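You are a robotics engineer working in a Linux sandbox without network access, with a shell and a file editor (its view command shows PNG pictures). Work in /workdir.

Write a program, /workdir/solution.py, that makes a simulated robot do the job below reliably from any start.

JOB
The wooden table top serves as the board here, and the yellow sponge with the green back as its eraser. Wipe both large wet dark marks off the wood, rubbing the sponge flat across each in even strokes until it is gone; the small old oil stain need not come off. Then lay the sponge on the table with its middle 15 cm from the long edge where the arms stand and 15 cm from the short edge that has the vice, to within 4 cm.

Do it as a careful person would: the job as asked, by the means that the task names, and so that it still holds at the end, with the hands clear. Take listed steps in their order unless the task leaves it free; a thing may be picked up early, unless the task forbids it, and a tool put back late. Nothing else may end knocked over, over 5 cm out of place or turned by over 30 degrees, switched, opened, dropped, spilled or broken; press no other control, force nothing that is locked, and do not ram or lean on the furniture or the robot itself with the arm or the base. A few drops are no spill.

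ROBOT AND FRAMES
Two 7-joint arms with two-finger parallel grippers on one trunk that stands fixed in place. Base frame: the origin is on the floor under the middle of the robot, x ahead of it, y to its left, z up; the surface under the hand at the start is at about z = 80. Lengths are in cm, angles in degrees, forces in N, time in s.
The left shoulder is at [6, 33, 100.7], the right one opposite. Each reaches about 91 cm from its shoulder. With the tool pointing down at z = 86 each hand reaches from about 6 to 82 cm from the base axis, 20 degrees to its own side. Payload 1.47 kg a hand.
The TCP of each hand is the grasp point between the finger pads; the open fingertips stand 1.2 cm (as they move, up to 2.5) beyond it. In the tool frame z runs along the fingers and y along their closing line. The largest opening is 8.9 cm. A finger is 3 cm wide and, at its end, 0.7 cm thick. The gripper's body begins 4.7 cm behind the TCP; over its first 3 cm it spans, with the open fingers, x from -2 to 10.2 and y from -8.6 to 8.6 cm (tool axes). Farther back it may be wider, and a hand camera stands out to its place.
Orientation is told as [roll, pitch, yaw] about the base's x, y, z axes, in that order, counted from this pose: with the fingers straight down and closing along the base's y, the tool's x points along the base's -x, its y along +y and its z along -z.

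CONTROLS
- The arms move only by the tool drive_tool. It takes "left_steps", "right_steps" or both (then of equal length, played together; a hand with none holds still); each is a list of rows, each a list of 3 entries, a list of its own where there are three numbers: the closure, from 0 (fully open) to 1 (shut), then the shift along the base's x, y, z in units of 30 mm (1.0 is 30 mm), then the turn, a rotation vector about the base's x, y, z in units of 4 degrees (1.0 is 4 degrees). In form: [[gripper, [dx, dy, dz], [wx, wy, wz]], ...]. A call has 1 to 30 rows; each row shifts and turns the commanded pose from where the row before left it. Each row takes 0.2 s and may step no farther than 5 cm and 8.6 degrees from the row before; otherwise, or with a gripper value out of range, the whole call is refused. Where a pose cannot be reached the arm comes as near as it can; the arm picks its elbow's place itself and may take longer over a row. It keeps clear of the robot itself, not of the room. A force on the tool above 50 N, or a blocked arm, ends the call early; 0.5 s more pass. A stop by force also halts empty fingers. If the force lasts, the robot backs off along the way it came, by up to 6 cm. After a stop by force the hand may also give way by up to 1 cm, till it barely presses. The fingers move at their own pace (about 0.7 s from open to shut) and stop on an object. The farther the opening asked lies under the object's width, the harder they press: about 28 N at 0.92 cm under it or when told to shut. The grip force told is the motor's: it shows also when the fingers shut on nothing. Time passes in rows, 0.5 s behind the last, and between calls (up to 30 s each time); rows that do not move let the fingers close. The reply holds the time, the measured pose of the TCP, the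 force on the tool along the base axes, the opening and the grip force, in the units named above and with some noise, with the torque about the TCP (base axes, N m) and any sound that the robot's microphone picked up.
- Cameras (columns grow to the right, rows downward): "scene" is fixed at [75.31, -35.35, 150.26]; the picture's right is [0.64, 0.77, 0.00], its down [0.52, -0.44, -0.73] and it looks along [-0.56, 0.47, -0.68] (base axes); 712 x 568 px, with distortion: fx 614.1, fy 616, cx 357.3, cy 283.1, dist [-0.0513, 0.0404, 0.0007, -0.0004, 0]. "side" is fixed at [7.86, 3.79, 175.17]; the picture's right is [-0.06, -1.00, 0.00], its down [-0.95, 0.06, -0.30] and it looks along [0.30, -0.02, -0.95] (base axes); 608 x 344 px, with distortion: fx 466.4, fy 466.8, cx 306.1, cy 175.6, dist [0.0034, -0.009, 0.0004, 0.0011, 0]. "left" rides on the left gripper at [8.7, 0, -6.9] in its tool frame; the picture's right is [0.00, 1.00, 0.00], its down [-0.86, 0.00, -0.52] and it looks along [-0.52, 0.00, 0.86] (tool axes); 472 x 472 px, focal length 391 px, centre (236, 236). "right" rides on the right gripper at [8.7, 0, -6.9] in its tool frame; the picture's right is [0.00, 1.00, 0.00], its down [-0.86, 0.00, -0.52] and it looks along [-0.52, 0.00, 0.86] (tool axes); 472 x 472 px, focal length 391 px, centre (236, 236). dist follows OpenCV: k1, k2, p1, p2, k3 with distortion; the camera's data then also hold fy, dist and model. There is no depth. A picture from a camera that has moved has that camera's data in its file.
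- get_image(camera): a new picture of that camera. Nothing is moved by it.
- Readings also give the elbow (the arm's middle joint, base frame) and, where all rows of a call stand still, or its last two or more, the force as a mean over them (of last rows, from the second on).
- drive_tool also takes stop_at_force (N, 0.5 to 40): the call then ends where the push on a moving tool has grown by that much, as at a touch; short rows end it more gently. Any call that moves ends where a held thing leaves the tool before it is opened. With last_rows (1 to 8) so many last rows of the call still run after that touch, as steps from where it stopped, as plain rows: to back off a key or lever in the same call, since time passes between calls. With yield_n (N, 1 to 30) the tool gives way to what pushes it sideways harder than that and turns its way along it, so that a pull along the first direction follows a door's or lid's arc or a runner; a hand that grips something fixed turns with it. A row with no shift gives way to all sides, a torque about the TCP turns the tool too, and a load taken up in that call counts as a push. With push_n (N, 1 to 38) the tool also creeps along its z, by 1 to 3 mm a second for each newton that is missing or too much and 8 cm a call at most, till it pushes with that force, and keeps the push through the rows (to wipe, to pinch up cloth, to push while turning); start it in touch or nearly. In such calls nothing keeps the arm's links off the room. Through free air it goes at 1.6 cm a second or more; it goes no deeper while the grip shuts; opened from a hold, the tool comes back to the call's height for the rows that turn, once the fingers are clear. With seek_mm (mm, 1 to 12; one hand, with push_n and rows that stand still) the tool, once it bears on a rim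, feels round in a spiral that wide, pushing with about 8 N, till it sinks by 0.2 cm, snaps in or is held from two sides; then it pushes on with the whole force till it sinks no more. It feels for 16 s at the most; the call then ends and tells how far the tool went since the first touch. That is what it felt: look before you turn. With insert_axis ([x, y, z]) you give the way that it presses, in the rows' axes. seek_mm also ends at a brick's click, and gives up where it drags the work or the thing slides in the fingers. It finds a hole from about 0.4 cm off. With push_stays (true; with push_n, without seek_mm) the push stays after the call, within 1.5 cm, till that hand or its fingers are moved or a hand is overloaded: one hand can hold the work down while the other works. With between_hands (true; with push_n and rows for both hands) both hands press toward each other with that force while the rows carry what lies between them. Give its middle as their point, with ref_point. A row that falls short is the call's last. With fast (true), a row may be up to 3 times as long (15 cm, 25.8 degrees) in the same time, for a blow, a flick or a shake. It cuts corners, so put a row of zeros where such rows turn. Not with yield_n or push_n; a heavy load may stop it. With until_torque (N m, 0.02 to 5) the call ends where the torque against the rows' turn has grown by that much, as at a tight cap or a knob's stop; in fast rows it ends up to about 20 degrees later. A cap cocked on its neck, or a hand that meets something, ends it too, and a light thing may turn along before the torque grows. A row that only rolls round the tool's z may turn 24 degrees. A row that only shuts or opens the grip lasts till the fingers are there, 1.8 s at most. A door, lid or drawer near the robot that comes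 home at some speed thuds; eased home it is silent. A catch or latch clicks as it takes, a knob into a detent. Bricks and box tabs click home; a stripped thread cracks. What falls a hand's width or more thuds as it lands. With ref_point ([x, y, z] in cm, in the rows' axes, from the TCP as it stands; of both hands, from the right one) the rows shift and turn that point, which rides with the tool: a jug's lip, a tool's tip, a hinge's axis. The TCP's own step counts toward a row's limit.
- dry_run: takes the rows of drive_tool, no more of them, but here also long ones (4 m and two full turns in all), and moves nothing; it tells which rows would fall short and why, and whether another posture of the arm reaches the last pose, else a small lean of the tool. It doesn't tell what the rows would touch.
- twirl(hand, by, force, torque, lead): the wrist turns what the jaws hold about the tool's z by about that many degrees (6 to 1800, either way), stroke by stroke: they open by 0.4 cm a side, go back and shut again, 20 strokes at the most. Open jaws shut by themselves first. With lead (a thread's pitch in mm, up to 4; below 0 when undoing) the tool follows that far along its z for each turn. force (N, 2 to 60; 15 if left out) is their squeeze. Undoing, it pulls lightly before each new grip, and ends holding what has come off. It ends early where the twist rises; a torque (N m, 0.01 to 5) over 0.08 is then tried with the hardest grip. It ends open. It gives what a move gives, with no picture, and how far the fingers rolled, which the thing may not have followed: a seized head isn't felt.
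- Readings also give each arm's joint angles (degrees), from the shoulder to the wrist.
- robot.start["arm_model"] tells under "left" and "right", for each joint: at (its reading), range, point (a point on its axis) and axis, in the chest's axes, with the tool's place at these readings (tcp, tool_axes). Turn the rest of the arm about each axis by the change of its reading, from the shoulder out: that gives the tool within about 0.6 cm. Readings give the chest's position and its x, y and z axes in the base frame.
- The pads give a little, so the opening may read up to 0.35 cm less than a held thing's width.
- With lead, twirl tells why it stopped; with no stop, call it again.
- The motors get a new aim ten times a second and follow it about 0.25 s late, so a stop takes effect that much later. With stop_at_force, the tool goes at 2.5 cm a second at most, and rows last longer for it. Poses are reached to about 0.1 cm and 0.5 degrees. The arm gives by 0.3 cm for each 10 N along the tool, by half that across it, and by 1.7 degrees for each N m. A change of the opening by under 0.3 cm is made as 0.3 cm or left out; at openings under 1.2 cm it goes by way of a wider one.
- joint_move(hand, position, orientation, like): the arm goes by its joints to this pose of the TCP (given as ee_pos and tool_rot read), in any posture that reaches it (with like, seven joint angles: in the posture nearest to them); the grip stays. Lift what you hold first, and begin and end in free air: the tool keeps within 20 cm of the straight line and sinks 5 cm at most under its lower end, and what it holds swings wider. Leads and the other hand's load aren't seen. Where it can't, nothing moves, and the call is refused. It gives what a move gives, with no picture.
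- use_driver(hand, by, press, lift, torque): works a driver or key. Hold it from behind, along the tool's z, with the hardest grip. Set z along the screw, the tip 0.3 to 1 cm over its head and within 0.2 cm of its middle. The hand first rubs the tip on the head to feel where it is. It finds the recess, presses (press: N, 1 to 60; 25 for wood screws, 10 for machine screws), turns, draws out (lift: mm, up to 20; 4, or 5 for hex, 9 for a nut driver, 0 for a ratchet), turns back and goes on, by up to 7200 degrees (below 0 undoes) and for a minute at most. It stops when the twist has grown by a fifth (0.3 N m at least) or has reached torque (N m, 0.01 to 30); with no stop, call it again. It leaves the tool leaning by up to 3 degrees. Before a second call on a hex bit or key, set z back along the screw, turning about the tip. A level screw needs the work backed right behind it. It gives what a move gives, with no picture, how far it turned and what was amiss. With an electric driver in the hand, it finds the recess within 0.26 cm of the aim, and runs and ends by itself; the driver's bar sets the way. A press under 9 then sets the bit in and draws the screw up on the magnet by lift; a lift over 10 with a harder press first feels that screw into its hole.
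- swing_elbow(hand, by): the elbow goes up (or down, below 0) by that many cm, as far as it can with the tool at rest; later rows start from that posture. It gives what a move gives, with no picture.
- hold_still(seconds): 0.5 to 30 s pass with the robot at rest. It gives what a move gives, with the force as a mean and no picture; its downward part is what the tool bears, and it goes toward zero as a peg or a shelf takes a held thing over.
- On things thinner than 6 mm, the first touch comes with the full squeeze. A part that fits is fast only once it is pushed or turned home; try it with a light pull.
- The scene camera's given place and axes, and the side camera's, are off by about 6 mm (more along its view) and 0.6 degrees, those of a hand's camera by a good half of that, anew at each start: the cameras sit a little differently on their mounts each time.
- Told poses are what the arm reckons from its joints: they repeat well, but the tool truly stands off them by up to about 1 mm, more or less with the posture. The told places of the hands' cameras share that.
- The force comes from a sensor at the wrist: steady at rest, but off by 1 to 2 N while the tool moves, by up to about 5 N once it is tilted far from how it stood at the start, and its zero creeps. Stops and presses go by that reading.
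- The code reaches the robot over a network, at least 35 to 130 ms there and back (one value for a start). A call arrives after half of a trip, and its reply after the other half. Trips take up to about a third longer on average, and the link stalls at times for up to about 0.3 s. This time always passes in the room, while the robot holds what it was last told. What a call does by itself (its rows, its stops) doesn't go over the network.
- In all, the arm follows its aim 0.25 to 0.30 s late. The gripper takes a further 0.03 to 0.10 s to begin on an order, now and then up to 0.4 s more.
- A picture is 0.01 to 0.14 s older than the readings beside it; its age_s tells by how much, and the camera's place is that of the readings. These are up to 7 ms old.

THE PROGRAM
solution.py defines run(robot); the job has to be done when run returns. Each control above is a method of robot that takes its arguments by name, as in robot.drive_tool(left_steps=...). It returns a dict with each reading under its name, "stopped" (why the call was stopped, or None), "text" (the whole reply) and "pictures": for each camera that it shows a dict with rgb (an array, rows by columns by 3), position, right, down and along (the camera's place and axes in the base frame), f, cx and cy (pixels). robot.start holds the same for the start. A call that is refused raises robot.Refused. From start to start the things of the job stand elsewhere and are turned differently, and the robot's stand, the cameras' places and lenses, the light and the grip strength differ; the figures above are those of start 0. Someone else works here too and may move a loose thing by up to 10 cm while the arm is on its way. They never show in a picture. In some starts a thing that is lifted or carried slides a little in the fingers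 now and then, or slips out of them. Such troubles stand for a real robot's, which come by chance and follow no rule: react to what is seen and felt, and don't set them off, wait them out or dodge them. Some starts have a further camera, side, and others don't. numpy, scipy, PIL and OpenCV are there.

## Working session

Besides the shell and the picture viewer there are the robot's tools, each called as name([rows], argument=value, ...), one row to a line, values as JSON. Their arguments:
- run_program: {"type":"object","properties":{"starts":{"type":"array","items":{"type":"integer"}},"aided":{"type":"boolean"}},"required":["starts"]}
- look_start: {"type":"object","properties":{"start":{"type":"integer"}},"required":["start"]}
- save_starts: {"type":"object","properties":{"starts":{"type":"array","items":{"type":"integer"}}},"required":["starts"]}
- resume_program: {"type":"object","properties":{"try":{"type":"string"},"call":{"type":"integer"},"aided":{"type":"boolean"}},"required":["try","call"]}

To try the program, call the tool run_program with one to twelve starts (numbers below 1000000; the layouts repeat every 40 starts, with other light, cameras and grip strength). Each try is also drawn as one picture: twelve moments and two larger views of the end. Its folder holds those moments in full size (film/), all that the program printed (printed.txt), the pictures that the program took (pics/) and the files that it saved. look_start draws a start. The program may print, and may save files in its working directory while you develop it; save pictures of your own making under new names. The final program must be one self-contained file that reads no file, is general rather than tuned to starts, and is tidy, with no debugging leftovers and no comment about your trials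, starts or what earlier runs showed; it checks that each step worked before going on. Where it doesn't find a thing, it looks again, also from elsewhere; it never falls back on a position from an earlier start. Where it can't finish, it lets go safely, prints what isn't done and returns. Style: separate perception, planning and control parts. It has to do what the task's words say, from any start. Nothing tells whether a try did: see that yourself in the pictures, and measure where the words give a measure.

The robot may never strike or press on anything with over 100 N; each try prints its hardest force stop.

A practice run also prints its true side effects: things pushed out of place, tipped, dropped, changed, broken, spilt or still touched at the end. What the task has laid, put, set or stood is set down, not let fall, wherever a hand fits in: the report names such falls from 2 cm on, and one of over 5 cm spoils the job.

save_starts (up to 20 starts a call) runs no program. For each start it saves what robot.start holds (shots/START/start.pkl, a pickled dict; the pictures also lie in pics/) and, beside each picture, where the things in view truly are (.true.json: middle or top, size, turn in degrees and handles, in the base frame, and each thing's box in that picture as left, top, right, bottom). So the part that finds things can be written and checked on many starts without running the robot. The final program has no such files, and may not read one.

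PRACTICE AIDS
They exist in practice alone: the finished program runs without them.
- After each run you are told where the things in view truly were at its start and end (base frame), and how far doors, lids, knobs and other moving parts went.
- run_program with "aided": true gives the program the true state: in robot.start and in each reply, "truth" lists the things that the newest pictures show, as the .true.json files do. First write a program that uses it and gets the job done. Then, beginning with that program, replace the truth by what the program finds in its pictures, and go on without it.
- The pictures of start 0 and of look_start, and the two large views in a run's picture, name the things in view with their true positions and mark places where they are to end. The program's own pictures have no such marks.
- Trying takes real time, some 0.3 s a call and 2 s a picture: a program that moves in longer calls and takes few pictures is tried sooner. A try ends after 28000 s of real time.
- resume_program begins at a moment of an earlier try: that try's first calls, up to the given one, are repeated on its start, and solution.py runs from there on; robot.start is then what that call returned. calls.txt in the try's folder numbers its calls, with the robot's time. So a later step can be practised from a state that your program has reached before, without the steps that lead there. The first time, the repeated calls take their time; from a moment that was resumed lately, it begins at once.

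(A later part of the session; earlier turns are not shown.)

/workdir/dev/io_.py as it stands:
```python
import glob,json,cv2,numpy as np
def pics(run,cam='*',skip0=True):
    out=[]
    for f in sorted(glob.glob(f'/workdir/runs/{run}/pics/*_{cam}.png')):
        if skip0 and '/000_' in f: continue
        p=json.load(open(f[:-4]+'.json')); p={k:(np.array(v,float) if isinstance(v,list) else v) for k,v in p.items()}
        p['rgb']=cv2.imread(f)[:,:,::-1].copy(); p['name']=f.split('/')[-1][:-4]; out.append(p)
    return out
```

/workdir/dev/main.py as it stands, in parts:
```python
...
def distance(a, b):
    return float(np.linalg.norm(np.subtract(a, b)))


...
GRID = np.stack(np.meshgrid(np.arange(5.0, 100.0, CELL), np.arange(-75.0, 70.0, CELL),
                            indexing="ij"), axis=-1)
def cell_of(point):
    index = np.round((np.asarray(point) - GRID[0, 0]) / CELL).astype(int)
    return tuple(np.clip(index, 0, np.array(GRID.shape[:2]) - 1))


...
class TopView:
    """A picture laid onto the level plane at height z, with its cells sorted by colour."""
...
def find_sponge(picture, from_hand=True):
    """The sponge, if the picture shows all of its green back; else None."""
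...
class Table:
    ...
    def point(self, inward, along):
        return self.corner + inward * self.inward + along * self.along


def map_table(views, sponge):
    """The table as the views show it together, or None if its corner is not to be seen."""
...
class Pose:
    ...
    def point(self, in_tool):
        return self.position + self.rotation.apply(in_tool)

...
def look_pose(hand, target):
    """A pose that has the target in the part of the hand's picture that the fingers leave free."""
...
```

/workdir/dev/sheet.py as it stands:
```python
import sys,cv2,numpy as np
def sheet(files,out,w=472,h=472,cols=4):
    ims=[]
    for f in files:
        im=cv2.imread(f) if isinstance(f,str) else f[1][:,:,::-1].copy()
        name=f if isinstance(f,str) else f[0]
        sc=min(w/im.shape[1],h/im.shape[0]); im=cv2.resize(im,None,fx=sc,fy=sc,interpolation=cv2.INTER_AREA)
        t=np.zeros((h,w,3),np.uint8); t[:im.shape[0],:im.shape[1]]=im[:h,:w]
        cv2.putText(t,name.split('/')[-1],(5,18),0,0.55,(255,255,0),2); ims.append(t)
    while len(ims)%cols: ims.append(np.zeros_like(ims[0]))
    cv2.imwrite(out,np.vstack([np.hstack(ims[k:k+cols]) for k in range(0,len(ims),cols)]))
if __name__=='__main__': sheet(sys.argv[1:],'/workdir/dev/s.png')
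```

run_program(starts=[2,3,4,5,6,7,9,10,11,12,13,14])

```text
start 2: the program ran to its end; ended at 265 s after 111 calls; force stops 0; side effects: none; picture: runs/006_start2/film.png
truly, at the start (base frame, cm): sponge middle [54.1, 16.6, 81.6]; wooden table top top [62.5, -35.0, 80.0], turned -90.0 degrees; twenty-two millimetre spanner middle [48.8, -23.9, 80.4], turned -88.0 degrees; blue padlock shackle middle [58.2, 2.9, 80.9], slid to 0.01 (shut 0.0, open 0.9); blue padlock middle [61.2, 4.2, 80.9], turned -65.0 degrees; blue padlock key middle [63.1, 5.0, 80.9], turned -65.0 degrees; vice jaw middle [57.0, 42.0, 87.0], slid to -0.0 (shut 0.0, open 8.0); small padlock shackle middle [64.6, -33.2, 84.4], slid to 0.01 (shut 0.0, open 0.8); small padlock middle [64.6, -33.2, 81.6], turned 145.0 degrees; seventeen millimetre spanner middle [72.1, -24.3, 80.3], turned -109.0 degrees; big padlock key middle [76.0, -3.1, 80.1], turned 20.0 degrees; vice screw bar middle [57.0, 49.5, 84.6], turned to -0.0 degrees (shut 0.0, open 200.0); small padlock key middle [78.9, -8.2, 80.1], turned -20.0 degrees
truly, at the end (base frame, cm): sponge middle [33.4, 27.6, 81.6]; wooden table top top [62.5, -35.0, 80.0], turned -90.0 degrees; twenty-four millimetre spanner middle [49.6, -51.5, 80.5], turned 91.0 degrees; large lock nut middle [52.0, -70.5, 81.3], turned -90.0 degrees; vice screw bar middle [57.0, 49.5, 84.6], turned to -0.0 degrees (shut 0.0, open 200.0); vice jaw middle [57.0, 42.0, 87.0], slid to -0.0 (shut 0.0, open 8.0); small lock nut middle [52.0, -79.0, 81.2], turned -90.0 degrees
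truly, parts that move: blue padlock shackle slides from 0 (shut) to 9 (open) mm: 0.1 at the start, 0.1 to 0.1 on the way, 0.1 at the end; vice jaw slides from 0 (shut) to 80 (open) mm: -0 at the start, -0 to -0 on the way, -0 at the end; small padlock shackle slides from 0 (shut) to 8 (open) mm: 0.1 at the start, 0.1 to 0.1 on the way, 0.1 at the end; vice screw bar turns from 0 (shut) to 200 (open) degrees: -0 at the start, -0 to -0 on the way, -0 at the end; hasp turns from 0 (shut) to 175 (open) degrees: 0 at the start, 0 to 0 on the way, 0 at the end; green padlock shackle slides from 0 (shut) to 8 (open) mm: 0.1 at the start, 0.1 to 0.1 on the way, 0.1 at the end; wooden box lid turns from 0 (shut) to 105 (open) degrees: -0 at the start, -0 to -0 on the way, -0 at the end; big padlock shackle slides from 0 (shut) to 11 (open) mm: 0.1 at the start, 0.1 to 0.1 on the way, 0.1 at the end
Done: both marks are wiped off and the sponge lies on its place.

start 3: the program ran to its end; ended at 309 s after 111 calls; force stops 0; side effects: none; picture: runs/006_start3/film.png
truly, at the start (base frame, cm): sponge middle [47.7, -6.4, 81.6]; wooden table top top [67.5, -40.0, 80.0], turned -90.0 degrees; twenty-two millimetre spanner middle [53.8, -28.9, 80.4], turned -88.0 degrees; vice jaw middle [62.0, 37.0, 87.0], slid to -0.0 (shut 0.0, open 8.0); blue padlock shackle middle [63.2, -2.1, 80.9], slid to 0.01 (shut 0.0, open 0.9); blue padlock middle [66.2, -0.8, 80.9], turned -65.0 degrees; blue padlock key middle [68.1, 0.0, 80.9], turned -65.0 degrees; seventeen millimetre spanner middle [77.1, -29.3, 80.3], turned -109.0 degrees; big padlock key middle [81.0, -8.1, 80.1], turned 20.0 degrees
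truly, at the end (base frame, cm): sponge middle [38.4, 23.2, 81.6]; twenty-four millimetre spanner middle [54.6, -56.5, 80.5], turned 91.0 degrees
truly, parts that move: vice jaw slides from 0 (shut) to 80 (open) mm: -0 at the start, -0 to -0 on the way, -0 at the end; blue padlock shackle slides from 0 (shut) to 9 (open) mm: 0.1 at the start, 0.1 to 0.1 on the way, 0.1 at the end; vice screw bar turns from 0 (shut) to 200 (open) degrees: -0 at the start, -0 to -0 on the way, -0 at the end
Done: both marks are wiped off and the sponge lies on its place.

start 4: the program ran to its end; ended at 323 s after 126 calls; force stops 0; side effects: none; picture: runs/006_start4/film.png
truly, at the start (base frame, cm): sponge middle [65.8, 7.3, 81.6]; wooden table top top [67.5, -45.0, 80.0], turned -90.0 degrees; twenty-two millimetre spanner middle [53.8, -33.9, 80.4], turned -88.0 degrees; blue padlock shackle middle [63.2, -7.1, 80.9], slid to 0.01 (shut 0.0, open 0.9); blue padlock middle [66.2, -5.8, 80.9], turned -65.0 degrees; blue padlock key middle [68.1, -5.0, 80.9], turned -65.0 degrees; vice jaw middle [62.0, 32.0, 87.0], slid to -0.0 (shut 0.0, open 8.0); vice screw bar middle [62.0, 39.5, 84.6], turned to -0.0 degrees (shut 0.0, open 200.0); seventeen millimetre spanner middle [77.1, -34.3, 80.3], turned -109.0 degrees
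truly, at the end (base frame, cm): sponge middle [39.5, 17.2, 81.6]; wooden table top top [67.5, -45.0, 80.0], turned -90.0 degrees; twenty-four millimetre spanner middle [54.6, -61.5, 80.5], turned 91.0 degrees
truly, parts that move: blue padlock shackle slides from 0 (shut) to 9 (open) mm: 0.1 at the start, 0.1 to 0.1 on the way, 0.1 at the end; vice jaw slides from 0 (shut) to 80 (open) mm: -0 at the start, -0 to -0 on the way, -0 at the end; vice screw bar turns from 0 (shut) to 200 (open) degrees: -0 at the start, -0 to -0 on the way, -0 at the end
Done: both marks are wiped off and the sponge lies on its place.

start 5: the program ran to its end; ended at 325 s after 128 calls; force stops 0; side effects: none; picture: runs/006_start5/film.png
truly, at the start (base frame, cm): sponge middle [70.5, 17.6, 81.6]; wooden table top top [72.5, -40.0, 80.0], turned -90.0 degrees; vice jaw middle [67.0, 37.0, 87.0], slid to -0.0 (shut 0.0, open 8.0); twenty-two millimetre spanner middle [58.8, -28.9, 80.4], turned -88.0 degrees; vice screw bar middle [67.0, 44.5, 84.6], turned to -0.0 degrees (shut 0.0, open 200.0); blue padlock shackle middle [68.2, -2.1, 80.9], slid to 0.01 (shut 0.0, open 0.9); blue padlock middle [71.2, -0.8, 80.9], turned -65.0 degrees
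truly, at the end (base frame, cm): sponge middle [43.1, 23.4, 81.6]; wooden table top top [72.5, -40.0, 80.0], turned -90.0 degrees; twenty-four millimetre spanner middle [59.6, -56.5, 80.5], turned 91.0 degrees
truly, parts that move: vice jaw slides from 0 (shut) to 80 (open) mm: -0 at the start, -0 to -0 on the way, -0 at the end; vice screw bar turns from 0 (shut) to 200 (open) degrees: -0 at the start, -0 to -0 on the way, -0 at the end; blue padlock shackle slides from 0 (shut) to 9 (open) mm: 0.1 at the start, 0.1 to 0.1 on the way, 0.1 at the end; small padlock shackle slides from 0 (shut) to 8 (open) mm: 0.1 at the start, 0.1 to 0.1 on the way, 0.1 at the end; hasp turns from 0 (shut) to 175 (open) degrees: 0 at the start, 0 to 0 on the way, 0 at the end; green padlock shackle slides from 0 (shut) to 8 (open) mm: 0.1 at the start, 0.1 to 0.1 on the way, 0.1 at the end; wooden box lid turns from 0 (shut) to 105 (open) degrees: -0 at the start, -0 to -0 on the way, -0 at the end; big padlock shackle slides from 0 (shut) to 11 (open) mm: 0.1 at the start, 0.1 to 0.1 on the way, 0.1 at the end
Done: both marks are wiped off and the sponge lies on its place.

start 6: the program ran to its end; ended at 319 s after 113 calls; force stops 0; side effects: none; picture: runs/006_start6/film.png
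truly, at the start (base frame, cm): sponge middle [60.9, 8.6, 81.6]; wooden table top top [62.5, -45.0, 80.0], turned -90.0 degrees; vice jaw middle [57.0, 32.0, 87.0], slid to -0.0 (shut 0.0, open 8.0); vice screw bar middle [57.0, 39.5, 84.6], turned to -0.0 degrees (shut 0.0, open 200.0); twenty-two millimetre spanner middle [48.8, -33.9, 80.4], turned -88.0 degrees; blue padlock shackle middle [58.2, -7.1, 80.9], slid to 0.01 (shut 0.0, open 0.9); blue padlock middle [61.2, -5.8, 80.9], turned -65.0 degrees; blue padlock key middle [63.1, -5.0, 80.9], turned -65.0 degrees; small padlock shackle middle [64.6, -43.2, 84.4], slid to 0.01 (shut 0.0, open 0.8); small padlock middle [64.6, -43.2, 81.6], turned 145.0 degrees; seventeen millimetre spanner middle [72.1, -34.3, 80.3], turned -109.0 degrees; big padlock key middle [76.0, -13.1, 80.1], turned 20.0 degrees
truly, at the end (base frame, cm): sponge middle [34.6, 17.6, 81.6]; wooden table top top [62.5, -45.0, 80.0], turned -90.0 degrees; twenty-four millimetre spanner middle [49.6, -61.5, 80.5], turned 91.0 degrees; twenty-two millimetre spanner middle [48.8, -33.9, 80.4], turned -88.0 degrees; vice screw bar middle [57.0, 39.5, 84.6], turned to -0.0 degrees (shut 0.0, open 200.0)
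truly, parts that move: vice jaw slides from 0 (shut) to 80 (open) mm: -0 at the start, -0 to -0 on the way, -0 at the end; vice screw bar turns from 0 (shut) to 200 (open) degrees: -0 at the start, -0 to -0 on the way, -0 at the end; blue padlock shackle slides from 0 (shut) to 9 (open) mm: 0.1 at the start, 0.1 to 0.1 on the way, 0.1 at the end; small padlock shackle slides from 0 (shut) to 8 (open) mm: 0.1 at the start, 0.1 to 0.1 on the way, 0.1 at the end; hasp turns from 0 (shut) to 175 (open) degrees: 0 at the start, 0 to 0 on the way, 0 at the end; green padlock shackle slides from 0 (shut) to 8 (open) mm: 0.1 at the start, 0.1 to 0.1 on the way, 0.1 at the end; wooden box lid turns from 0 (shut) to 105 (open) degrees: -0 at the start, -0 to -0 on the way, -0 at the end; blue padlock cylinder turns from 0 (shut) to 75 (open) degrees: -0 at the start, -0 to -0 on the way, -0 at the end
Done: both marks are wiped off and the sponge lies on its place.

start 7: the program ran to its end; ended at 315 s after 113 calls; force stops 0; side effects: none; picture: runs/006_start7/film.png
truly, at the start (base frame, cm): sponge middle [66.9, -15.7, 81.6]; wooden table top top [67.5, -45.0, 80.0], turned -90.0 degrees; twenty-two millimetre spanner middle [53.8, -33.9, 80.4], turned -88.0 degrees; blue padlock shackle middle [63.2, -7.1, 80.9], slid to 0.01 (shut 0.0, open 0.9); vice jaw middle [62.0, 32.0, 87.0], slid to -0.0 (shut 0.0, open 8.0); small padlock shackle middle [69.6, -43.2, 84.4], slid to 0.01 (shut 0.0, open 0.8); blue padlock middle [66.2, -5.8, 80.9], turned -65.0 degrees; small padlock middle [69.6, -43.2, 81.6], turned 145.0 degrees; blue padlock key middle [68.1, -5.0, 80.9], turned -65.0 degrees
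truly, at the end (base frame, cm): sponge middle [39.8, 17.0, 81.6]; wooden table top top [67.5, -45.0, 80.0], turned -90.0 degrees; twenty-four millimetre spanner middle [54.6, -61.5, 80.5], turned 91.0 degrees
truly, parts that move: blue padlock shackle slides from 0 (shut) to 9 (open) mm: 0.1 at the start, 0.1 to 0.1 on the way, 0.1 at the end; vice jaw slides from 0 (shut) to 80 (open) mm: -0 at the start, -0 to -0 on the way, -0 at the end; small padlock shackle slides from 0 (shut) to 8 (open) mm: 0.1 at the start, 0.1 to 0.1 on the way, 0.1 at the end; vice screw bar turns from 0 (shut) to 200 (open) degrees: -0 at the start, -0 to -0 on the way, -0 at the end; blue padlock cylinder turns from 0 (shut) to 75 (open) degrees: -0 at the start, -0 to -0 on the way, -0 at the end; big padlock shackle slides from 0 (shut) to 11 (open) mm: 0.1 at the start, 0.1 to 0.1 on the way, 0.1 at the end
Done: both marks are wiped off and the sponge lies on its place.

start 9: the program ran to its end; ended at 336 s after 141 calls; force stops 0; side effects: none; picture: runs/006_start9/film.png
truly, at the start (base frame, cm): sponge middle [74.4, 20.0, 81.6]; wooden table top top [72.5, -35.0, 80.0], turned -90.0 degrees; vice jaw middle [67.0, 42.0, 87.0], slid to -0.0 (shut 0.0, open 8.0); twenty-two millimetre spanner middle [58.8, -23.9, 80.4], turned -88.0 degrees; blue padlock shackle middle [68.2, 2.9, 80.9], slid to 0.01 (shut 0.0, open 0.9); blue padlock middle [71.2, 4.2, 80.9], turned -65.0 degrees; vice screw bar middle [67.0, 49.5, 84.6], turned to -0.0 degrees (shut 0.0, open 200.0); blue padlock key middle [73.1, 5.0, 80.9], turned -65.0 degrees; small padlock shackle middle [74.6, -33.2, 84.4], slid to 0.01 (shut 0.0, open 0.8); small padlock middle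 [74.6, -33.2, 81.6], turned 145.0 degrees
truly, at the end (base frame, cm): sponge middle [43.5, 28.9, 81.6]; wooden table top top [72.5, -35.0, 80.0], turned -90.0 degrees; twenty-four millimetre spanner middle [59.6, -51.5, 80.5], turned 91.0 degrees
truly, parts that move: vice jaw slides from 0 (shut) to 80 (open) mm: -0 at the start, -0 to -0 on the way, -0 at the end; blue padlock shackle slides from 0 (shut) to 9 (open) mm: 0.1 at the start, 0.1 to 0.1 on the way, 0.1 at the end; vice screw bar turns from 0 (shut) to 200 (open) degrees: -0 at the start, -0 to -0 on the way, -0 at the end; small padlock shackle slides from 0 (shut) to 8 (open) mm: 0.1 at the start, 0.1 to 0.1 on the way, 0.1 at the end; hasp turns from 0 (shut) to 175 (open) degrees: 0 at the start, 0 to 0 on the way, 0 at the end; green padlock shackle slides from 0 (shut) to 8 (open) mm: 0.1 at the start, 0.1 to 0.1 on the way, 0.1 at the end; wooden box lid turns from 0 (shut) to 105 (open) degrees: -0 at the start, -0 to -0 on the way, -0 at the end; blue padlock cylinder turns from 0 (shut) to 75 (open) degrees: -0 at the start, -0 to -0 on the way, -0 at the end
Done: both marks are wiped off and the sponge lies on its place.

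start 10: the program ran to its end; ended at 331 s after 127 calls; force stops 0; side effects: none; picture: runs/006_start10/film.png
truly, at the start (base frame, cm): sponge middle [65.8, 8.5, 81.6]; twenty-two millimetre spanner middle [53.8, -28.9, 80.4], turned -88.0 degrees; blue padlock shackle middle [63.2, -2.1, 80.9], slid to 0.01 (shut 0.0, open 0.9); blue padlock middle [66.2, -0.8, 80.9], turned -65.0 degrees; vice jaw middle [62.0, 37.0, 87.0], slid to -0.0 (shut 0.0, open 8.0); blue padlock key middle [68.1, 0.0, 80.9], turned -65.0 degrees; vice screw bar middle [62.0, 44.5, 84.6], turned to -0.0 degrees (shut 0.0, open 200.0); small padlock shackle middle [69.6, -38.2, 84.4], slid to 0.01 (shut 0.0, open 0.8); small padlock middle [69.6, -38.2, 81.6], turned 145.0 degrees; seventeen millimetre spanner middle [77.1, -29.3, 80.3], turned -109.0 degrees; big padlock key middle [81.0, -8.1, 80.1], turned 20.0 degrees
truly, at the end (base frame, cm): sponge middle [39.6, 22.9, 81.6]; twenty-four millimetre spanner middle [54.6, -56.5, 80.5], turned 91.0 degrees; large lock nut middle [57.0, -75.5, 81.3], turned -90.0 degrees
truly, parts that move: blue padlock shackle slides from 0 (shut) to 9 (open) mm: 0.1 at the start, 0.1 to 0.1 on the way, 0.1 at the end; vice jaw slides from 0 (shut) to 80 (open) mm: -0 at the start, -0 to -0 on the way, -0 at the end; vice screw bar turns from 0 (shut) to 200 (open) degrees: -0 at the start, -0 to -0 on the way, -0 at the end; small padlock shackle slides from 0 (shut) to 8 (open) mm: 0.1 at the start, 0.1 to 0.1 on the way, 0.1 at the end; hasp turns from 0 (shut) to 175 (open) degrees: 0 at the start, 0 to 0 on the way, 0 at the end; green padlock shackle slides from 0 (shut) to 8 (open) mm: 0.1 at the start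, 0.1 to 0.1 on the way, 0.1 at the end; wooden box lid turns from 0 (shut) to 105 (open) degrees: -0 at the start, -0 to -0 on the way, -0 at the end; blue padlock cylinder turns from 0 (shut) to 75 (open) degrees: -0 at the start, -0 to -0 on the way, -0 at the end
Done: both marks are wiped off and the sponge lies on its place.

start 11: the program ran to its end; ended at 309 s after 113 calls; force stops 0; side effects: none; picture: runs/006_start11/film.png
truly, at the start (base frame, cm): sponge middle [58.1, 5.1, 81.6]; wooden table top top [62.5, -45.0, 80.0], turned -90.0 degrees; twenty-two millimetre spanner middle [48.8, -33.9, 80.4], turned -88.0 degrees; blue padlock shackle middle [58.2, -7.1, 80.9], slid to 0.01 (shut 0.0, open 0.9); blue padlock middle [61.2, -5.8, 80.9], turned -65.0 degrees; vice jaw middle [57.0, 32.0, 87.0], slid to -0.0 (shut 0.0, open 8.0); blue padlock key middle [63.1, -5.0, 80.9], turned -65.0 degrees; small padlock shackle middle [64.6, -43.2, 84.4], slid to 0.01 (shut 0.0, open 0.8); small padlock middle [64.6, -43.2, 81.6], turned 145.0 degrees; vice screw bar middle [57.0, 39.5, 84.6], turned to -0.0 degrees (shut 0.0, open 200.0); seventeen millimetre spanner middle [72.1, -34.3, 80.3], turned -109.0 degrees; big padlock key middle [76.0, -13.1, 80.1], turned 20.0 degrees
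truly, at the end (base frame, cm): sponge middle [34.2, 18.1, 81.6]; wooden table top top [62.5, -45.0, 80.0], turned -90.0 degrees; twenty-four millimetre spanner middle [49.6, -61.5, 80.5], turned 91.0 degrees; vice screw bar middle [57.0, 39.5, 84.6], turned to -0.0 degrees (shut 0.0, open 200.0); twenty-two millimetre spanner middle [48.8, -33.9, 80.4], turned -88.0 degrees; large lock nut middle [52.0, -80.5, 81.3], turned -90.0 degrees
truly, parts that move: blue padlock shackle slides from 0 (shut) to 9 (open) mm: 0.1 at the start, 0.1 to 0.1 on the way, 0.1 at the end; vice jaw slides from 0 (shut) to 80 (open) mm: -0 at the start, -0 to -0 on the way, -0 at the end; small padlock shackle slides from 0 (shut) to 8 (open) mm: 0.1 at the start, 0.1 to 0.1 on the way, 0.1 at the end; vice screw bar turns from 0 (shut) to 200 (open) degrees: -0 at the start, -0 to -0 on the way, -0 at the end; hasp turns from 0 (shut) to 175 (open) degrees: 0 at the start, 0 to 0 on the way, 0 at the end; green padlock shackle slides from 0 (shut) to 8 (open) mm: 0.1 at the start, 0.1 to 0.1 on the way, 0.1 at the end; wooden box lid turns from 0 (shut) to 105 (open) degrees: -0 at the start, -0 to -0 on the way, -0 at the end; big padlock shackle slides from 0 (shut) to 11 (open) mm: 0.1 at the start, 0.1 to 0.1 on the way, 0.1 at the end
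Done: both marks are wiped off and the sponge lies on its place.

start 12: the program ran to its end; ended at 314 s after 112 calls; force stops 0; side effects: none; picture: runs/006_start12/film.png
truly, at the start (base frame, cm): sponge middle [57.6, 0.8, 81.6]; twenty-two millimetre spanner middle [58.8, -28.9, 80.4], turned -88.0 degrees; vice jaw middle [67.0, 37.0, 87.0], slid to -0.0 (shut 0.0, open 8.0); vice screw bar middle [67.0, 44.5, 84.6], turned to -0.0 degrees (shut 0.0, open 200.0); blue padlock shackle middle [68.2, -2.1, 80.9], slid to 0.01 (shut 0.0, open 0.9); blue padlock middle [71.2, -0.8, 80.9], turned -65.0 degrees; blue padlock key middle [73.1, 0.0, 80.9], turned -65.0 degrees
truly, at the end (base frame, cm): sponge middle [43.5, 23.3, 81.6]
truly, parts that move: vice jaw slides from 0 (shut) to 80 (open) mm: -0 at the start, -0 to -0 on the way, -0 at the end; vice screw bar turns from 0 (shut) to 200 (open) degrees: -0 at the start, -0 to -0 on the way, -0 at the end; blue padlock shackle slides from 0 (shut) to 9 (open) mm: 0.1 at the start, 0.1 to 0.1 on the way, 0.1 at the end; hasp turns from 0 (shut) to 175 (open) degrees: 0 at the start, 0 to 0 on the way, 0 at the end; green padlock shackle slides from 0 (shut) to 8 (open) mm: 0.1 at the start, 0.1 to 0.1 on the way, 0.1 at the end
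Done: both marks are wiped off and the sponge lies on its place.

start 13: the program ran to its end; ended at 314 s after 112 calls; force stops 0; side effects: none; picture: runs/006_start13/film.png
truly, at the start (base frame, cm): sponge middle [49.7, 15.2, 81.6]; vice jaw middle [62.0, 37.0, 87.0], slid to -0.0 (shut 0.0, open 8.0); twenty-two millimetre spanner middle [53.8, -28.9, 80.4], turned -88.0 degrees; blue padlock shackle middle [63.2, -2.1, 80.9], slid to 0.01 (shut 0.0, open 0.9); blue padlock middle [66.2, -0.8, 80.9], turned -65.0 degrees; vice screw bar middle [62.0, 44.5, 84.6], turned to -0.0 degrees (shut 0.0, open 200.0); blue padlock key middle [68.1, 0.0, 80.9], turned -65.0 degrees; small padlock shackle middle [69.6, -38.2, 84.4], slid to 0.01 (shut 0.0, open 0.8); small padlock middle [69.6, -38.2, 81.6], turned 145.0 degrees; seventeen millimetre spanner middle [77.1, -29.3, 80.3], turned -109.0 degrees; big padlock key middle [81.0, -8.1, 80.1], turned 20.0 degrees
truly, at the end (base frame, cm): sponge middle [39.1, 22.5, 81.6]
truly, parts that move: vice jaw slides from 0 (shut) to 80 (open) mm: -0 at the start, -0 to -0 on the way, -0 at the end; blue padlock shackle slides from 0 (shut) to 9 (open) mm: 0.1 at the start, 0.1 to 0.1 on the way, 0.1 at the end; vice screw bar turns from 0 (shut) to 200 (open) degrees: -0 at the start, -0 to -0 on the way, -0 at the end; small padlock shackle slides from 0 (shut) to 8 (open) mm: 0.1 at the start, 0.1 to 0.1 on the way, 0.1 at the end; hasp turns from 0 (shut) to 175 (open) degrees: 0 at the start, 0 to 0 on the way, 0 at the end; green padlock shackle slides from 0 (shut) to 8 (open) mm: 0.1 at the start, 0.1 to 0.1 on the way, 0.1 at the end; wooden box lid turns from 0 (shut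) to 105 (open) degrees: -0 at the start, -0 to -0 on the way, -0 at the end
Done: both marks are wiped off and the sponge lies on its place.

start 14: the program ran to its end; ended at 302 s after 112 calls; force stops 0; side effects: none; picture: runs/006_start14/film.png
truly, at the start (base frame, cm): sponge middle [52.5, -11.7, 81.6]; twenty-two millimetre spanner middle [53.8, -28.9, 80.4], turned -88.0 degrees; vice jaw middle [62.0, 37.0, 87.0], slid to -0.0 (shut 0.0, open 8.0); blue padlock shackle middle [63.2, -2.1, 80.9], slid to 0.01 (shut 0.0, open 0.9); blue padlock middle [66.2, -0.8, 80.9], turned -65.0 degrees; vice screw bar middle [62.0, 44.5, 84.6], turned to -0.0 degrees (shut 0.0, open 200.0); blue padlock key middle [68.1, 0.0, 80.9], turned -65.0 degrees; seventeen millimetre spanner middle [77.1, -29.3, 80.3], turned -109.0 degrees
truly, at the end (base frame, cm): sponge middle [37.9, 23.7, 81.6]; twenty-four millimetre spanner middle [54.6, -56.5, 80.5], turned 91.0 degrees; vice screw bar middle [62.0, 44.5, 84.6], turned to -0.0 degrees (shut 0.0, open 200.0)
truly, parts that move: vice jaw slides from 0 (shut) to 80 (open) mm: -0 at the start, -0 to -0 on the way, -0 at the end; blue padlock shackle slides from 0 (shut) to 9 (open) mm: 0.1 at the start, 0.1 to 0.1 on the way, 0.1 at the end; vice screw bar turns from 0 (shut) to 200 (open) degrees: -0 at the start, -0 to -0 on the way, -0 at the end; hasp turns from 0 (shut) to 175 (open) degrees: 0 at the start, 0 to 0 on the way, 0 at the end; green padlock shackle slides from 0 (shut) to 8 (open) mm: 0.1 at the start, 0.1 to 0.1 on the way, 0.1 at the end; wooden box lid turns from 0 (shut) to 105 (open) degrees: -0 at the start, -0 to -0 on the way, -0 at the end
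Done: both marks are wiped off and the sponge lies on its place.
```

```bash
cd /workdir; for d in runs/006_*; do echo "== $d"; grep -E "JUDGE|^ *[0-9.]+ (>|!) (pick_up|rest|search|lay|let_go)|False|!|left the|stopp|sound|short|reach" $d/log.txt | grep -v "gone False" | cut -c1-150 | awk '{$1=$1};1' | tr '\n' '|' | sed 's/> //g'; echo; done
```

```text
== runs/006_start10
24.5 pick_up left|55.3 l 7 s P(37.0,16.4,84.2 y179 l0) F [-0.4, 0.3, 2.1] w 4.16 7.9 j7 30.2 stopped in row 7 (left hand): the force on the tool changed by as muc|104.9 l 7 s P(37.0,16.5,84.2 y180 l0) F [-0.2, 0.3, 1.9] w 4.16 7.3 j7 28.2 stopped in row 7 (left hand): the force on the tool changed by as muc|150.2 JUDGE [41. 5.] round 2 gone True area 106.0->106.0 fade 0.0015 sure 0.024 around -0.065|150.2 rest_sponge|151.5 let_go|156.2 pick_up right|304.5 JUDGE [ 38. -20.] round 2 gone True area 107.4->107.4 fade -0.0028 sure 0.010 around -0.047|304.5 lay|313.5 let_go|318.4 search_sponge|
== runs/006_start11
24.4 pick_up right|111.6 r 7 s P(31.4,11.5,84.2 y179 l0) F [-0.4, -0.4, 1.9] w 4.09 7.2 j7 64.5 stopped in row 7 (right hand): the force on the tool changed by as m|157.4 JUDGE [35. 0.] round 2 gone True area 105.9->105.9 fade 0.0045 sure 0.033 around -0.074|232.9 r 7 s P(29.5,-14.0,84.1 y179 l0) F [-0.6, 0.7, 1.4] w 4.09 7.7 j7 34.8 stopped in row 7 (right hand): the force on the tool changed by as m|280.8 JUDGE [ 33. -25.] round 2 gone True area 107.8->107.8 fade -0.0077 sure 0.008 around -0.090|280.8 lay|291.2 let_go|293.6 r 7 s P(34.3,18.2,84.1 y179 l0) F [-0.1, -0.3, 1.2] w 4.09 7.3 j7 71.9 stopped in row 7 (right hand): the force on the tool changed by as m|296.5 search_sponge|
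== runs/006_start12
24.2 pick_up right|61.7 r 7 s P(41.9,18.4,84.1 y-179 l0) F [-0.1, -0.1, 2.2] w 4.07 7.5 j7 54.2 stopped in row 7 (right hand): the force on the tool changed by as|163.8 JUDGE [46. 6.] round 2 gone True area 120.1->120.1 fade 0.0021 sure 0.026 around -0.039|239.3 r 7 s P(40.2,-8.9,84.1 y-180 l0) F [-0.4, 0.2, 2.2] w 4.07 7.8 j7 34.8 stopped in row 7 (right hand): the force on the tool changed by as m|286.9 JUDGE [ 43. -20.] round 2 gone True area 107.0->107.0 fade -0.0025 sure 0.023 around -0.081|286.9 lay|296.3 let_go|301.1 search_sponge|
== runs/006_start13
25.5 pick_up right|167.0 JUDGE [41. 6.] round 2 gone True area 116.8->116.8 fade 0.0023 sure 0.032 around -0.047|288.1 JUDGE [ 39. -19.] round 2 gone True area 109.4->109.4 fade -0.0060 sure 0.025 around -0.057|288.1 lay|296.6 let_go|301.5 search_sponge|
== runs/006_start14
25.6 pick_up right|155.5 JUDGE [40. 5.] round 2 gone True area 109.2->109.2 fade 0.0044 sure 0.039 around -0.034|275.4 JUDGE [ 38. -20.] round 2 gone True area 108.4->108.4 fade -0.0020 sure 0.046 around -0.067|275.4 lay|284.7 let_go|289.4 search_sponge|
== runs/006_start2
26.9 pick_up left|56.4 l 7 s P(31.6,21.4,84.0 y-179 l0) F [-0.3, 0.1, 2.2] w 4.21 7.5 j7 24.8 stopped in row 7 (left hand): the force on the tool changed by as mu|147.9 JUDGE [35. 10.] round 2 gone True area 109.4->109.4 fade -0.0029 sure 0.039 around -0.032|253.3 JUDGE [ 33. -15.] round 2 gone True area 105.2->105.2 fade 0.0025 sure 0.023 around -0.032|253.3 lay|255.6 let_go|260.3 search_sponge|
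== runs/006_start3
24.4 pick_up right|59.0 r 7 s P(36.7,18.1,84.1 y-179 l0) F [-0.3, -0.1, 1.9] w 4.08 6.9 j7 53.5 stopped in row 7 (right hand): the force on the tool changed by as|160.0 JUDGE [41. 6.] round 2 gone True area 120.0->120.0 fade 0.0040 sure 0.046 around -0.035|180.1 r 7 s P(35.5,-8.1,84.1 y-180 l0) F [-0.2, -0.6, 2.0] w 4.05 7.5 j7 39.1 stopped in row 7 (right hand): the force on the tool changed by as|282.6 JUDGE [ 39. -20.] round 2 gone True area 113.9->113.9 fade -0.0033 sure 0.022 around -0.078|282.6 lay|291.2 let_go|293.8 r 7 s P(38.8,23.2,84.1 y-179 l0) F [-0.1, -0.4, 1.8] w 4.05 7.4 j7 68.0 stopped in row 7 (right hand): the force on the tool changed by as|296.6 search_sponge|
== runs/006_start4
25.3 pick_up left|54.7 l 7 s P(35.6,11.7,84.1 y180 l0) F [-0.5, 0.2, 2.0] w 4.08 7.9 j7 33.0 stopped in row 7 (left hand): the force on the tool changed by as muc|101.0 l 7 s P(35.6,11.7,84.1 y180 l0) F [-0.2, 0.3, 2.1] w 4.08 7.8 j7 32.7 stopped in row 7 (left hand): the force on the tool changed by as muc|144.7 JUDGE [40. 0.] round 2 gone True area 107.8->107.8 fade -0.0048 sure 0.044 around -0.093|144.7 rest_sponge|144.7 let_go|147.3 l 7 s P(36.5,21.0,84.0 y179 l0) F [-0.5, 0.3, 2.1] w 4.08 8.3 j7 17.8 stopped in row 7 (left hand): the force on the tool changed by as muc|150.1 pick_up right|195.2 r 7 s P(33.9,-13.2,84.2 y180 l0) F [-0.6, -0.4, 1.9] w 4.12 7.5 j7 32.3 stopped in row 7 (right hand): the force on the tool changed by as|249.4 r 7 s P(33.8,-13.3,84.2 y180 l0) F [-0.2, -0.1, 1.7] w 4.12 7.8 j7 30.6 stopped in row 7 (right hand): the force on the tool changed by as|297.3 JUDGE [ 38. -24.] round 2 gone True area 105.6->105.6 fade -0.0019 sure 0.028 around -0.059|297.3 lay|305.8 let_go|308.2 r 7 s P(39.4,17.2,84.2 y180 l0) F [0.4, -0.3, 1.7] w 4.12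 7.7 j7 66.4 stopped in row 7 (right hand): the force on the tool changed by as mu|310.8 search_sponge|
== runs/006_start5
25.3 pick_up left|149.9 JUDGE [45. 5.] round 2 gone True area 110.3->110.3 fade 0.0031 sure 0.038 around -0.105|149.9 rest_sponge|151.5 let_go|156.2 pick_up right|297.7 JUDGE [ 43. -20.] round 2 gone True area 109.4->109.4 fade -0.0015 sure 0.029 around -0.054|297.7 lay|306.4 let_go|311.9 search_sponge|
== runs/006_start6
27.5 pick_up right|166.8 JUDGE [35. 0.] round 2 gone True area 109.2->109.2 fade 0.0032 sure 0.038 around -0.090|292.9 JUDGE [ 33. -26.] round 2 gone True area 109.1->109.1 fade -0.0016 sure 0.017 around -0.050|292.9 lay|302.8 let_go|307.7 search_sponge|
== runs/006_start7
24.4 pick_up right|161.5 JUDGE [40. -0.] round 2 gone True area 105.0->105.0 fade 0.0014 sure 0.028 around -0.073|287.7 JUDGE [ 38. -25.] round 2 gone True area 105.8->105.8 fade -0.0020 sure 0.026 around -0.084|287.7 lay|297.0 let_go|301.9 search_sponge|
== runs/006_start9
25.2 pick_up left|148.1 JUDGE [46. 11.] round 2 gone True area 111.3->111.3 fade 0.0025 sure 0.016 around -0.060|148.1 rest_sponge|150.3 let_go|154.7 pick_up right|197.4 r 7 s P(40.2,-3.8,84.1 y-179 l0) F [-0.7, -0.2, 2.2] w 4.12 7.4 j7 50.8 stopped in row 7 (right hand): the force on the tool changed by as|250.3 r 7 s P(40.2,-3.9,84.1 y-179 l0) F [-0.6, -0.6, 2.3] w 4.12 7.7 j7 48.7 stopped in row 7 (right hand): the force on the tool changed by as|296.0 JUDGE [ 44. -15.] round 2 gone True area 112.8->112.8 fade -0.0063 sure 0.030 around -0.124|296.0 rest_sponge|298.9 let_go|301.2 r 7 s P(38.5,-21.6,84.2 y-179 l0) F [-0.7, 0.0, 1.9] w 4.12 7.7 j7 10.5 stopped in row 7 (right hand): the force on the tool changed by as|303.7 pick_up left|321.6 lay|327.4 let_go|329.7 l 7 s P(43.8,28.8,84.2 y-179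 l0) F [-0.2, 0.1, 2.5] w 4.08 8.1 j7 1.3 stopped in row 7 (left hand): the force on the tool changed by as muc|332.2 search_sponge|
```

View /workdir/runs/006_start9/film.png

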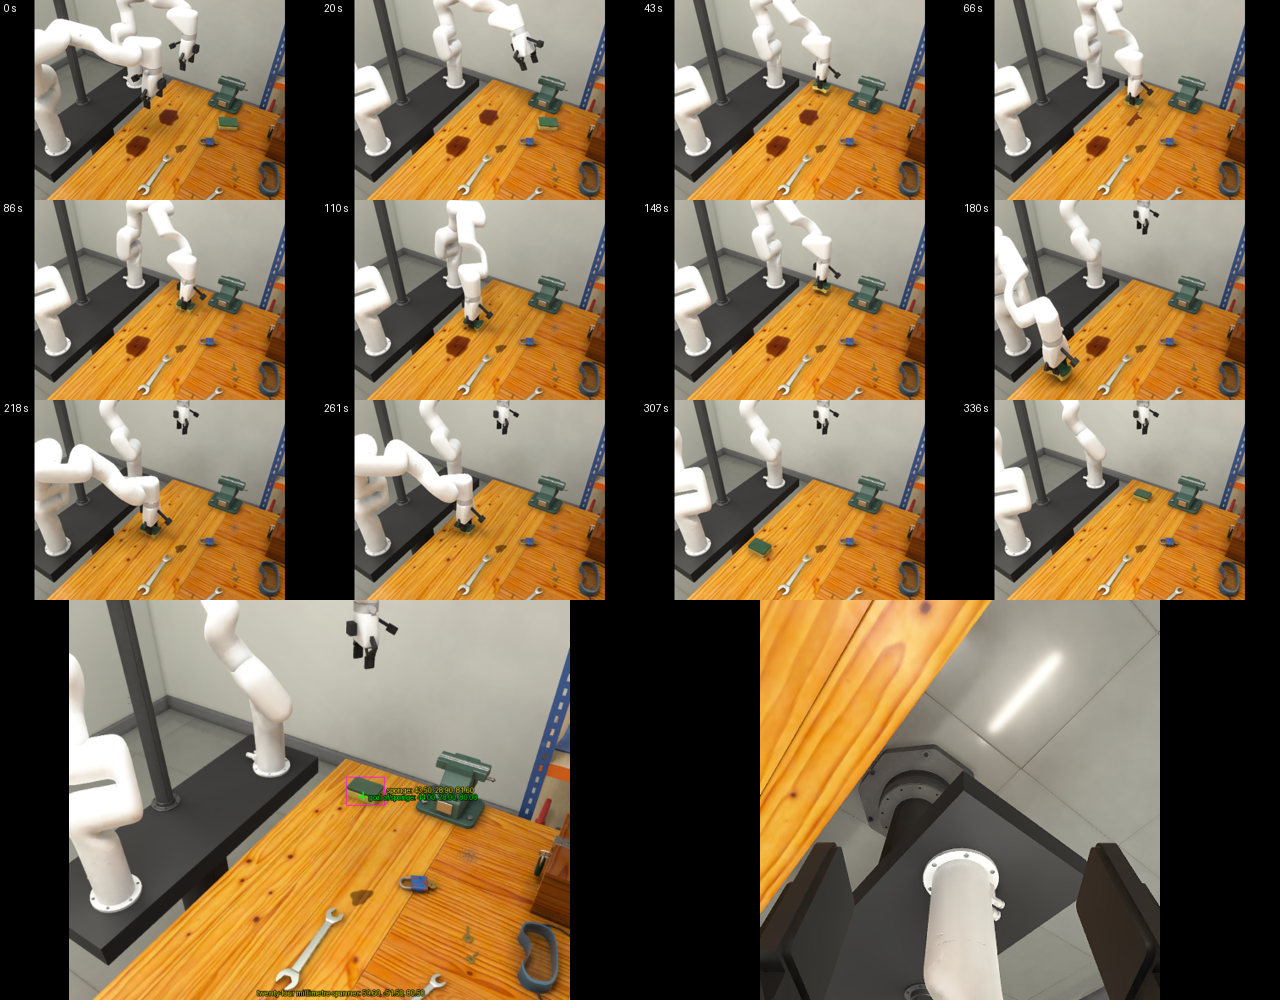

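```bash
cd /workdir && for d in runs/006_*; do echo -n "$d: "; grep -E "find_sponge S" $d/log.txt | awk '{print $1":"$4}' | tr '\n' ' '; grep held_edge $d/log.txt | sed 's/.*held_edge//' | tr -d '\n .' | sed 's/\]\[/ /g'; echo; done; ls runs/006_start9 runs/006_start9/film; cat runs/006_start9/printed.txt
cd dev && cat > fin.py <<'EOF'
# before/after top views of each mark from the inspection pictures
import sys,glob,numpy as np,cv2,main as M
from io_ import pics
from sheet import sheet
out=[]
for d in sorted(glob.glob('/workdir/runs/'+sys.argv[1]+'_*')):
    run=d.split('/')[-1]
    P=[p for p in pics(run) if 'dist' not in p]
    sp=None
    for p in P[:5]: sp=M.find_sponge(p) or sp
    tb=M.map_table([M.TopView(p) for p in P[:5]],sp)
    for m in sorted(tb.marks,key=lambda m:-M.GRID[m].mean(0)[1]):
        c=M.GRID[m].mean(0)
        L=[p for p in P[5:] if p['position'][2]>115 and min(M.distance(M.look_pose(h,c).point(M.CAMERA_IN_TOOL),p['position']) for h in M.HANDS)<1.5]
        if not L: print('none',run); continue
        i,j=M.cell_of(c)
        ims=[np.clip(M.TopView(p).rgb,0,255).astype('u1')[max(0,i-70):i+70,j-85:j+85][::-1,::-1] for p in (L[0],L[-1])]
        out.append((run[9:]+' n%d'%len(L),np.vstack(ims)))
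sheet(out,'s.png',w=230,h=380,cols=8)
EOF
python fin.py 006
```

```text
runs/006_start10: 20.2:S(66.1,8.9 28.1:S(66.1,8.8 164.6:S(34.6,23.3 327.0:S(40.0,22.9 [2335197 235185 2335187 2485199 2465186 246185 2465186]
runs/006_start11: 22.4:S(58.1,5.1 31.7:S(58.0,5.2 305.0:S(34.4,18.1 [2335207 2375193 238193 237193 2375192 237192]
runs/006_start12: 13.1:S(57.9,0.9 33.1:S(58.1,0.8 310.4:S(43.7,23.5 [237204 2365193 236193 235194 235193 234193]
runs/006_start13: 23.4:S(50.0,14.8 33.5:S(50.0,16.1 310.0:S(39.7,22.4 [2335209 233197 2335198 234200 233206 2325208]
runs/006_start14: 12.8:S(52.8,-11.5 32.8:S(52.5,-11.4 297.9:S(37.6,24.0 [2255201 225186 2245188 2245187 2255188 225186]
runs/006_start2: 24.1:S(53.7,16.1 30.3:S(53.8,16.4 261.9:S(33.3,27.2 [2465198 2445185 2445188 2455190 245191 245192]
runs/006_start3: 11.3:S(48.1,-6.5 22.1:S(47.6,-6.5 31.6:S(48.1,-6.1 305.3:S(38.5,23.1 [2485209 250195 250196 2505196 2495196 2485196]
runs/006_start4: 20.4:S(65.6,7.4 29.2:S(65.6,7.4 159.1:S(36.5,21.6 319.4:S(39.2,16.9 [2435204 242193 241194 2175195 2175182 2175181 2175181]
runs/006_start5: 20.4:S(70.4,17.8 28.0:S(70.7,17.7 164.5:S(38.4,21.6 321.2:S(43.2,23.6 [2345197 235185 235186 246201 246189 2455188 2445187]
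runs/006_start6: 21.5:S(61.1,9.1 24.5:S(60.8,8.7 36.0:S(61.3,8.5 315.5:S(35.0,17.7 [2485210 249194 250196 250198 2485201 249206]
runs/006_start7: 13.1:S(67.1,-15.9 31.6:S(67.2,-15.8 310.4:S(40.1,16.7 [247204 247190 2475190 2485190 248191 247192]
runs/006_start9: 20.4:S(74.4,20.5 28.6:S(74.4,20.3 163.7:S(38.0,22.0 312.6:S(38.0,-21.3 333.6:S(43.7,29.4 [221209 2225193 2235194 247203 2445190 2425187 221208 2215192]
runs/006_start9:
calls.txt
film
film.png
log.txt
pics
printed.txt
solution.py

runs/006_start9/film:
00_0s.png
01_20s.png
02_43s.png
03_66s.png
04_86s.png
05_110s.png
06_148s.png
07_180s.png
08_218s.png
09_261s.png
10_307s.png
11_336s.png
Done: both marks are wiped off and the sponge lies on its place.
```

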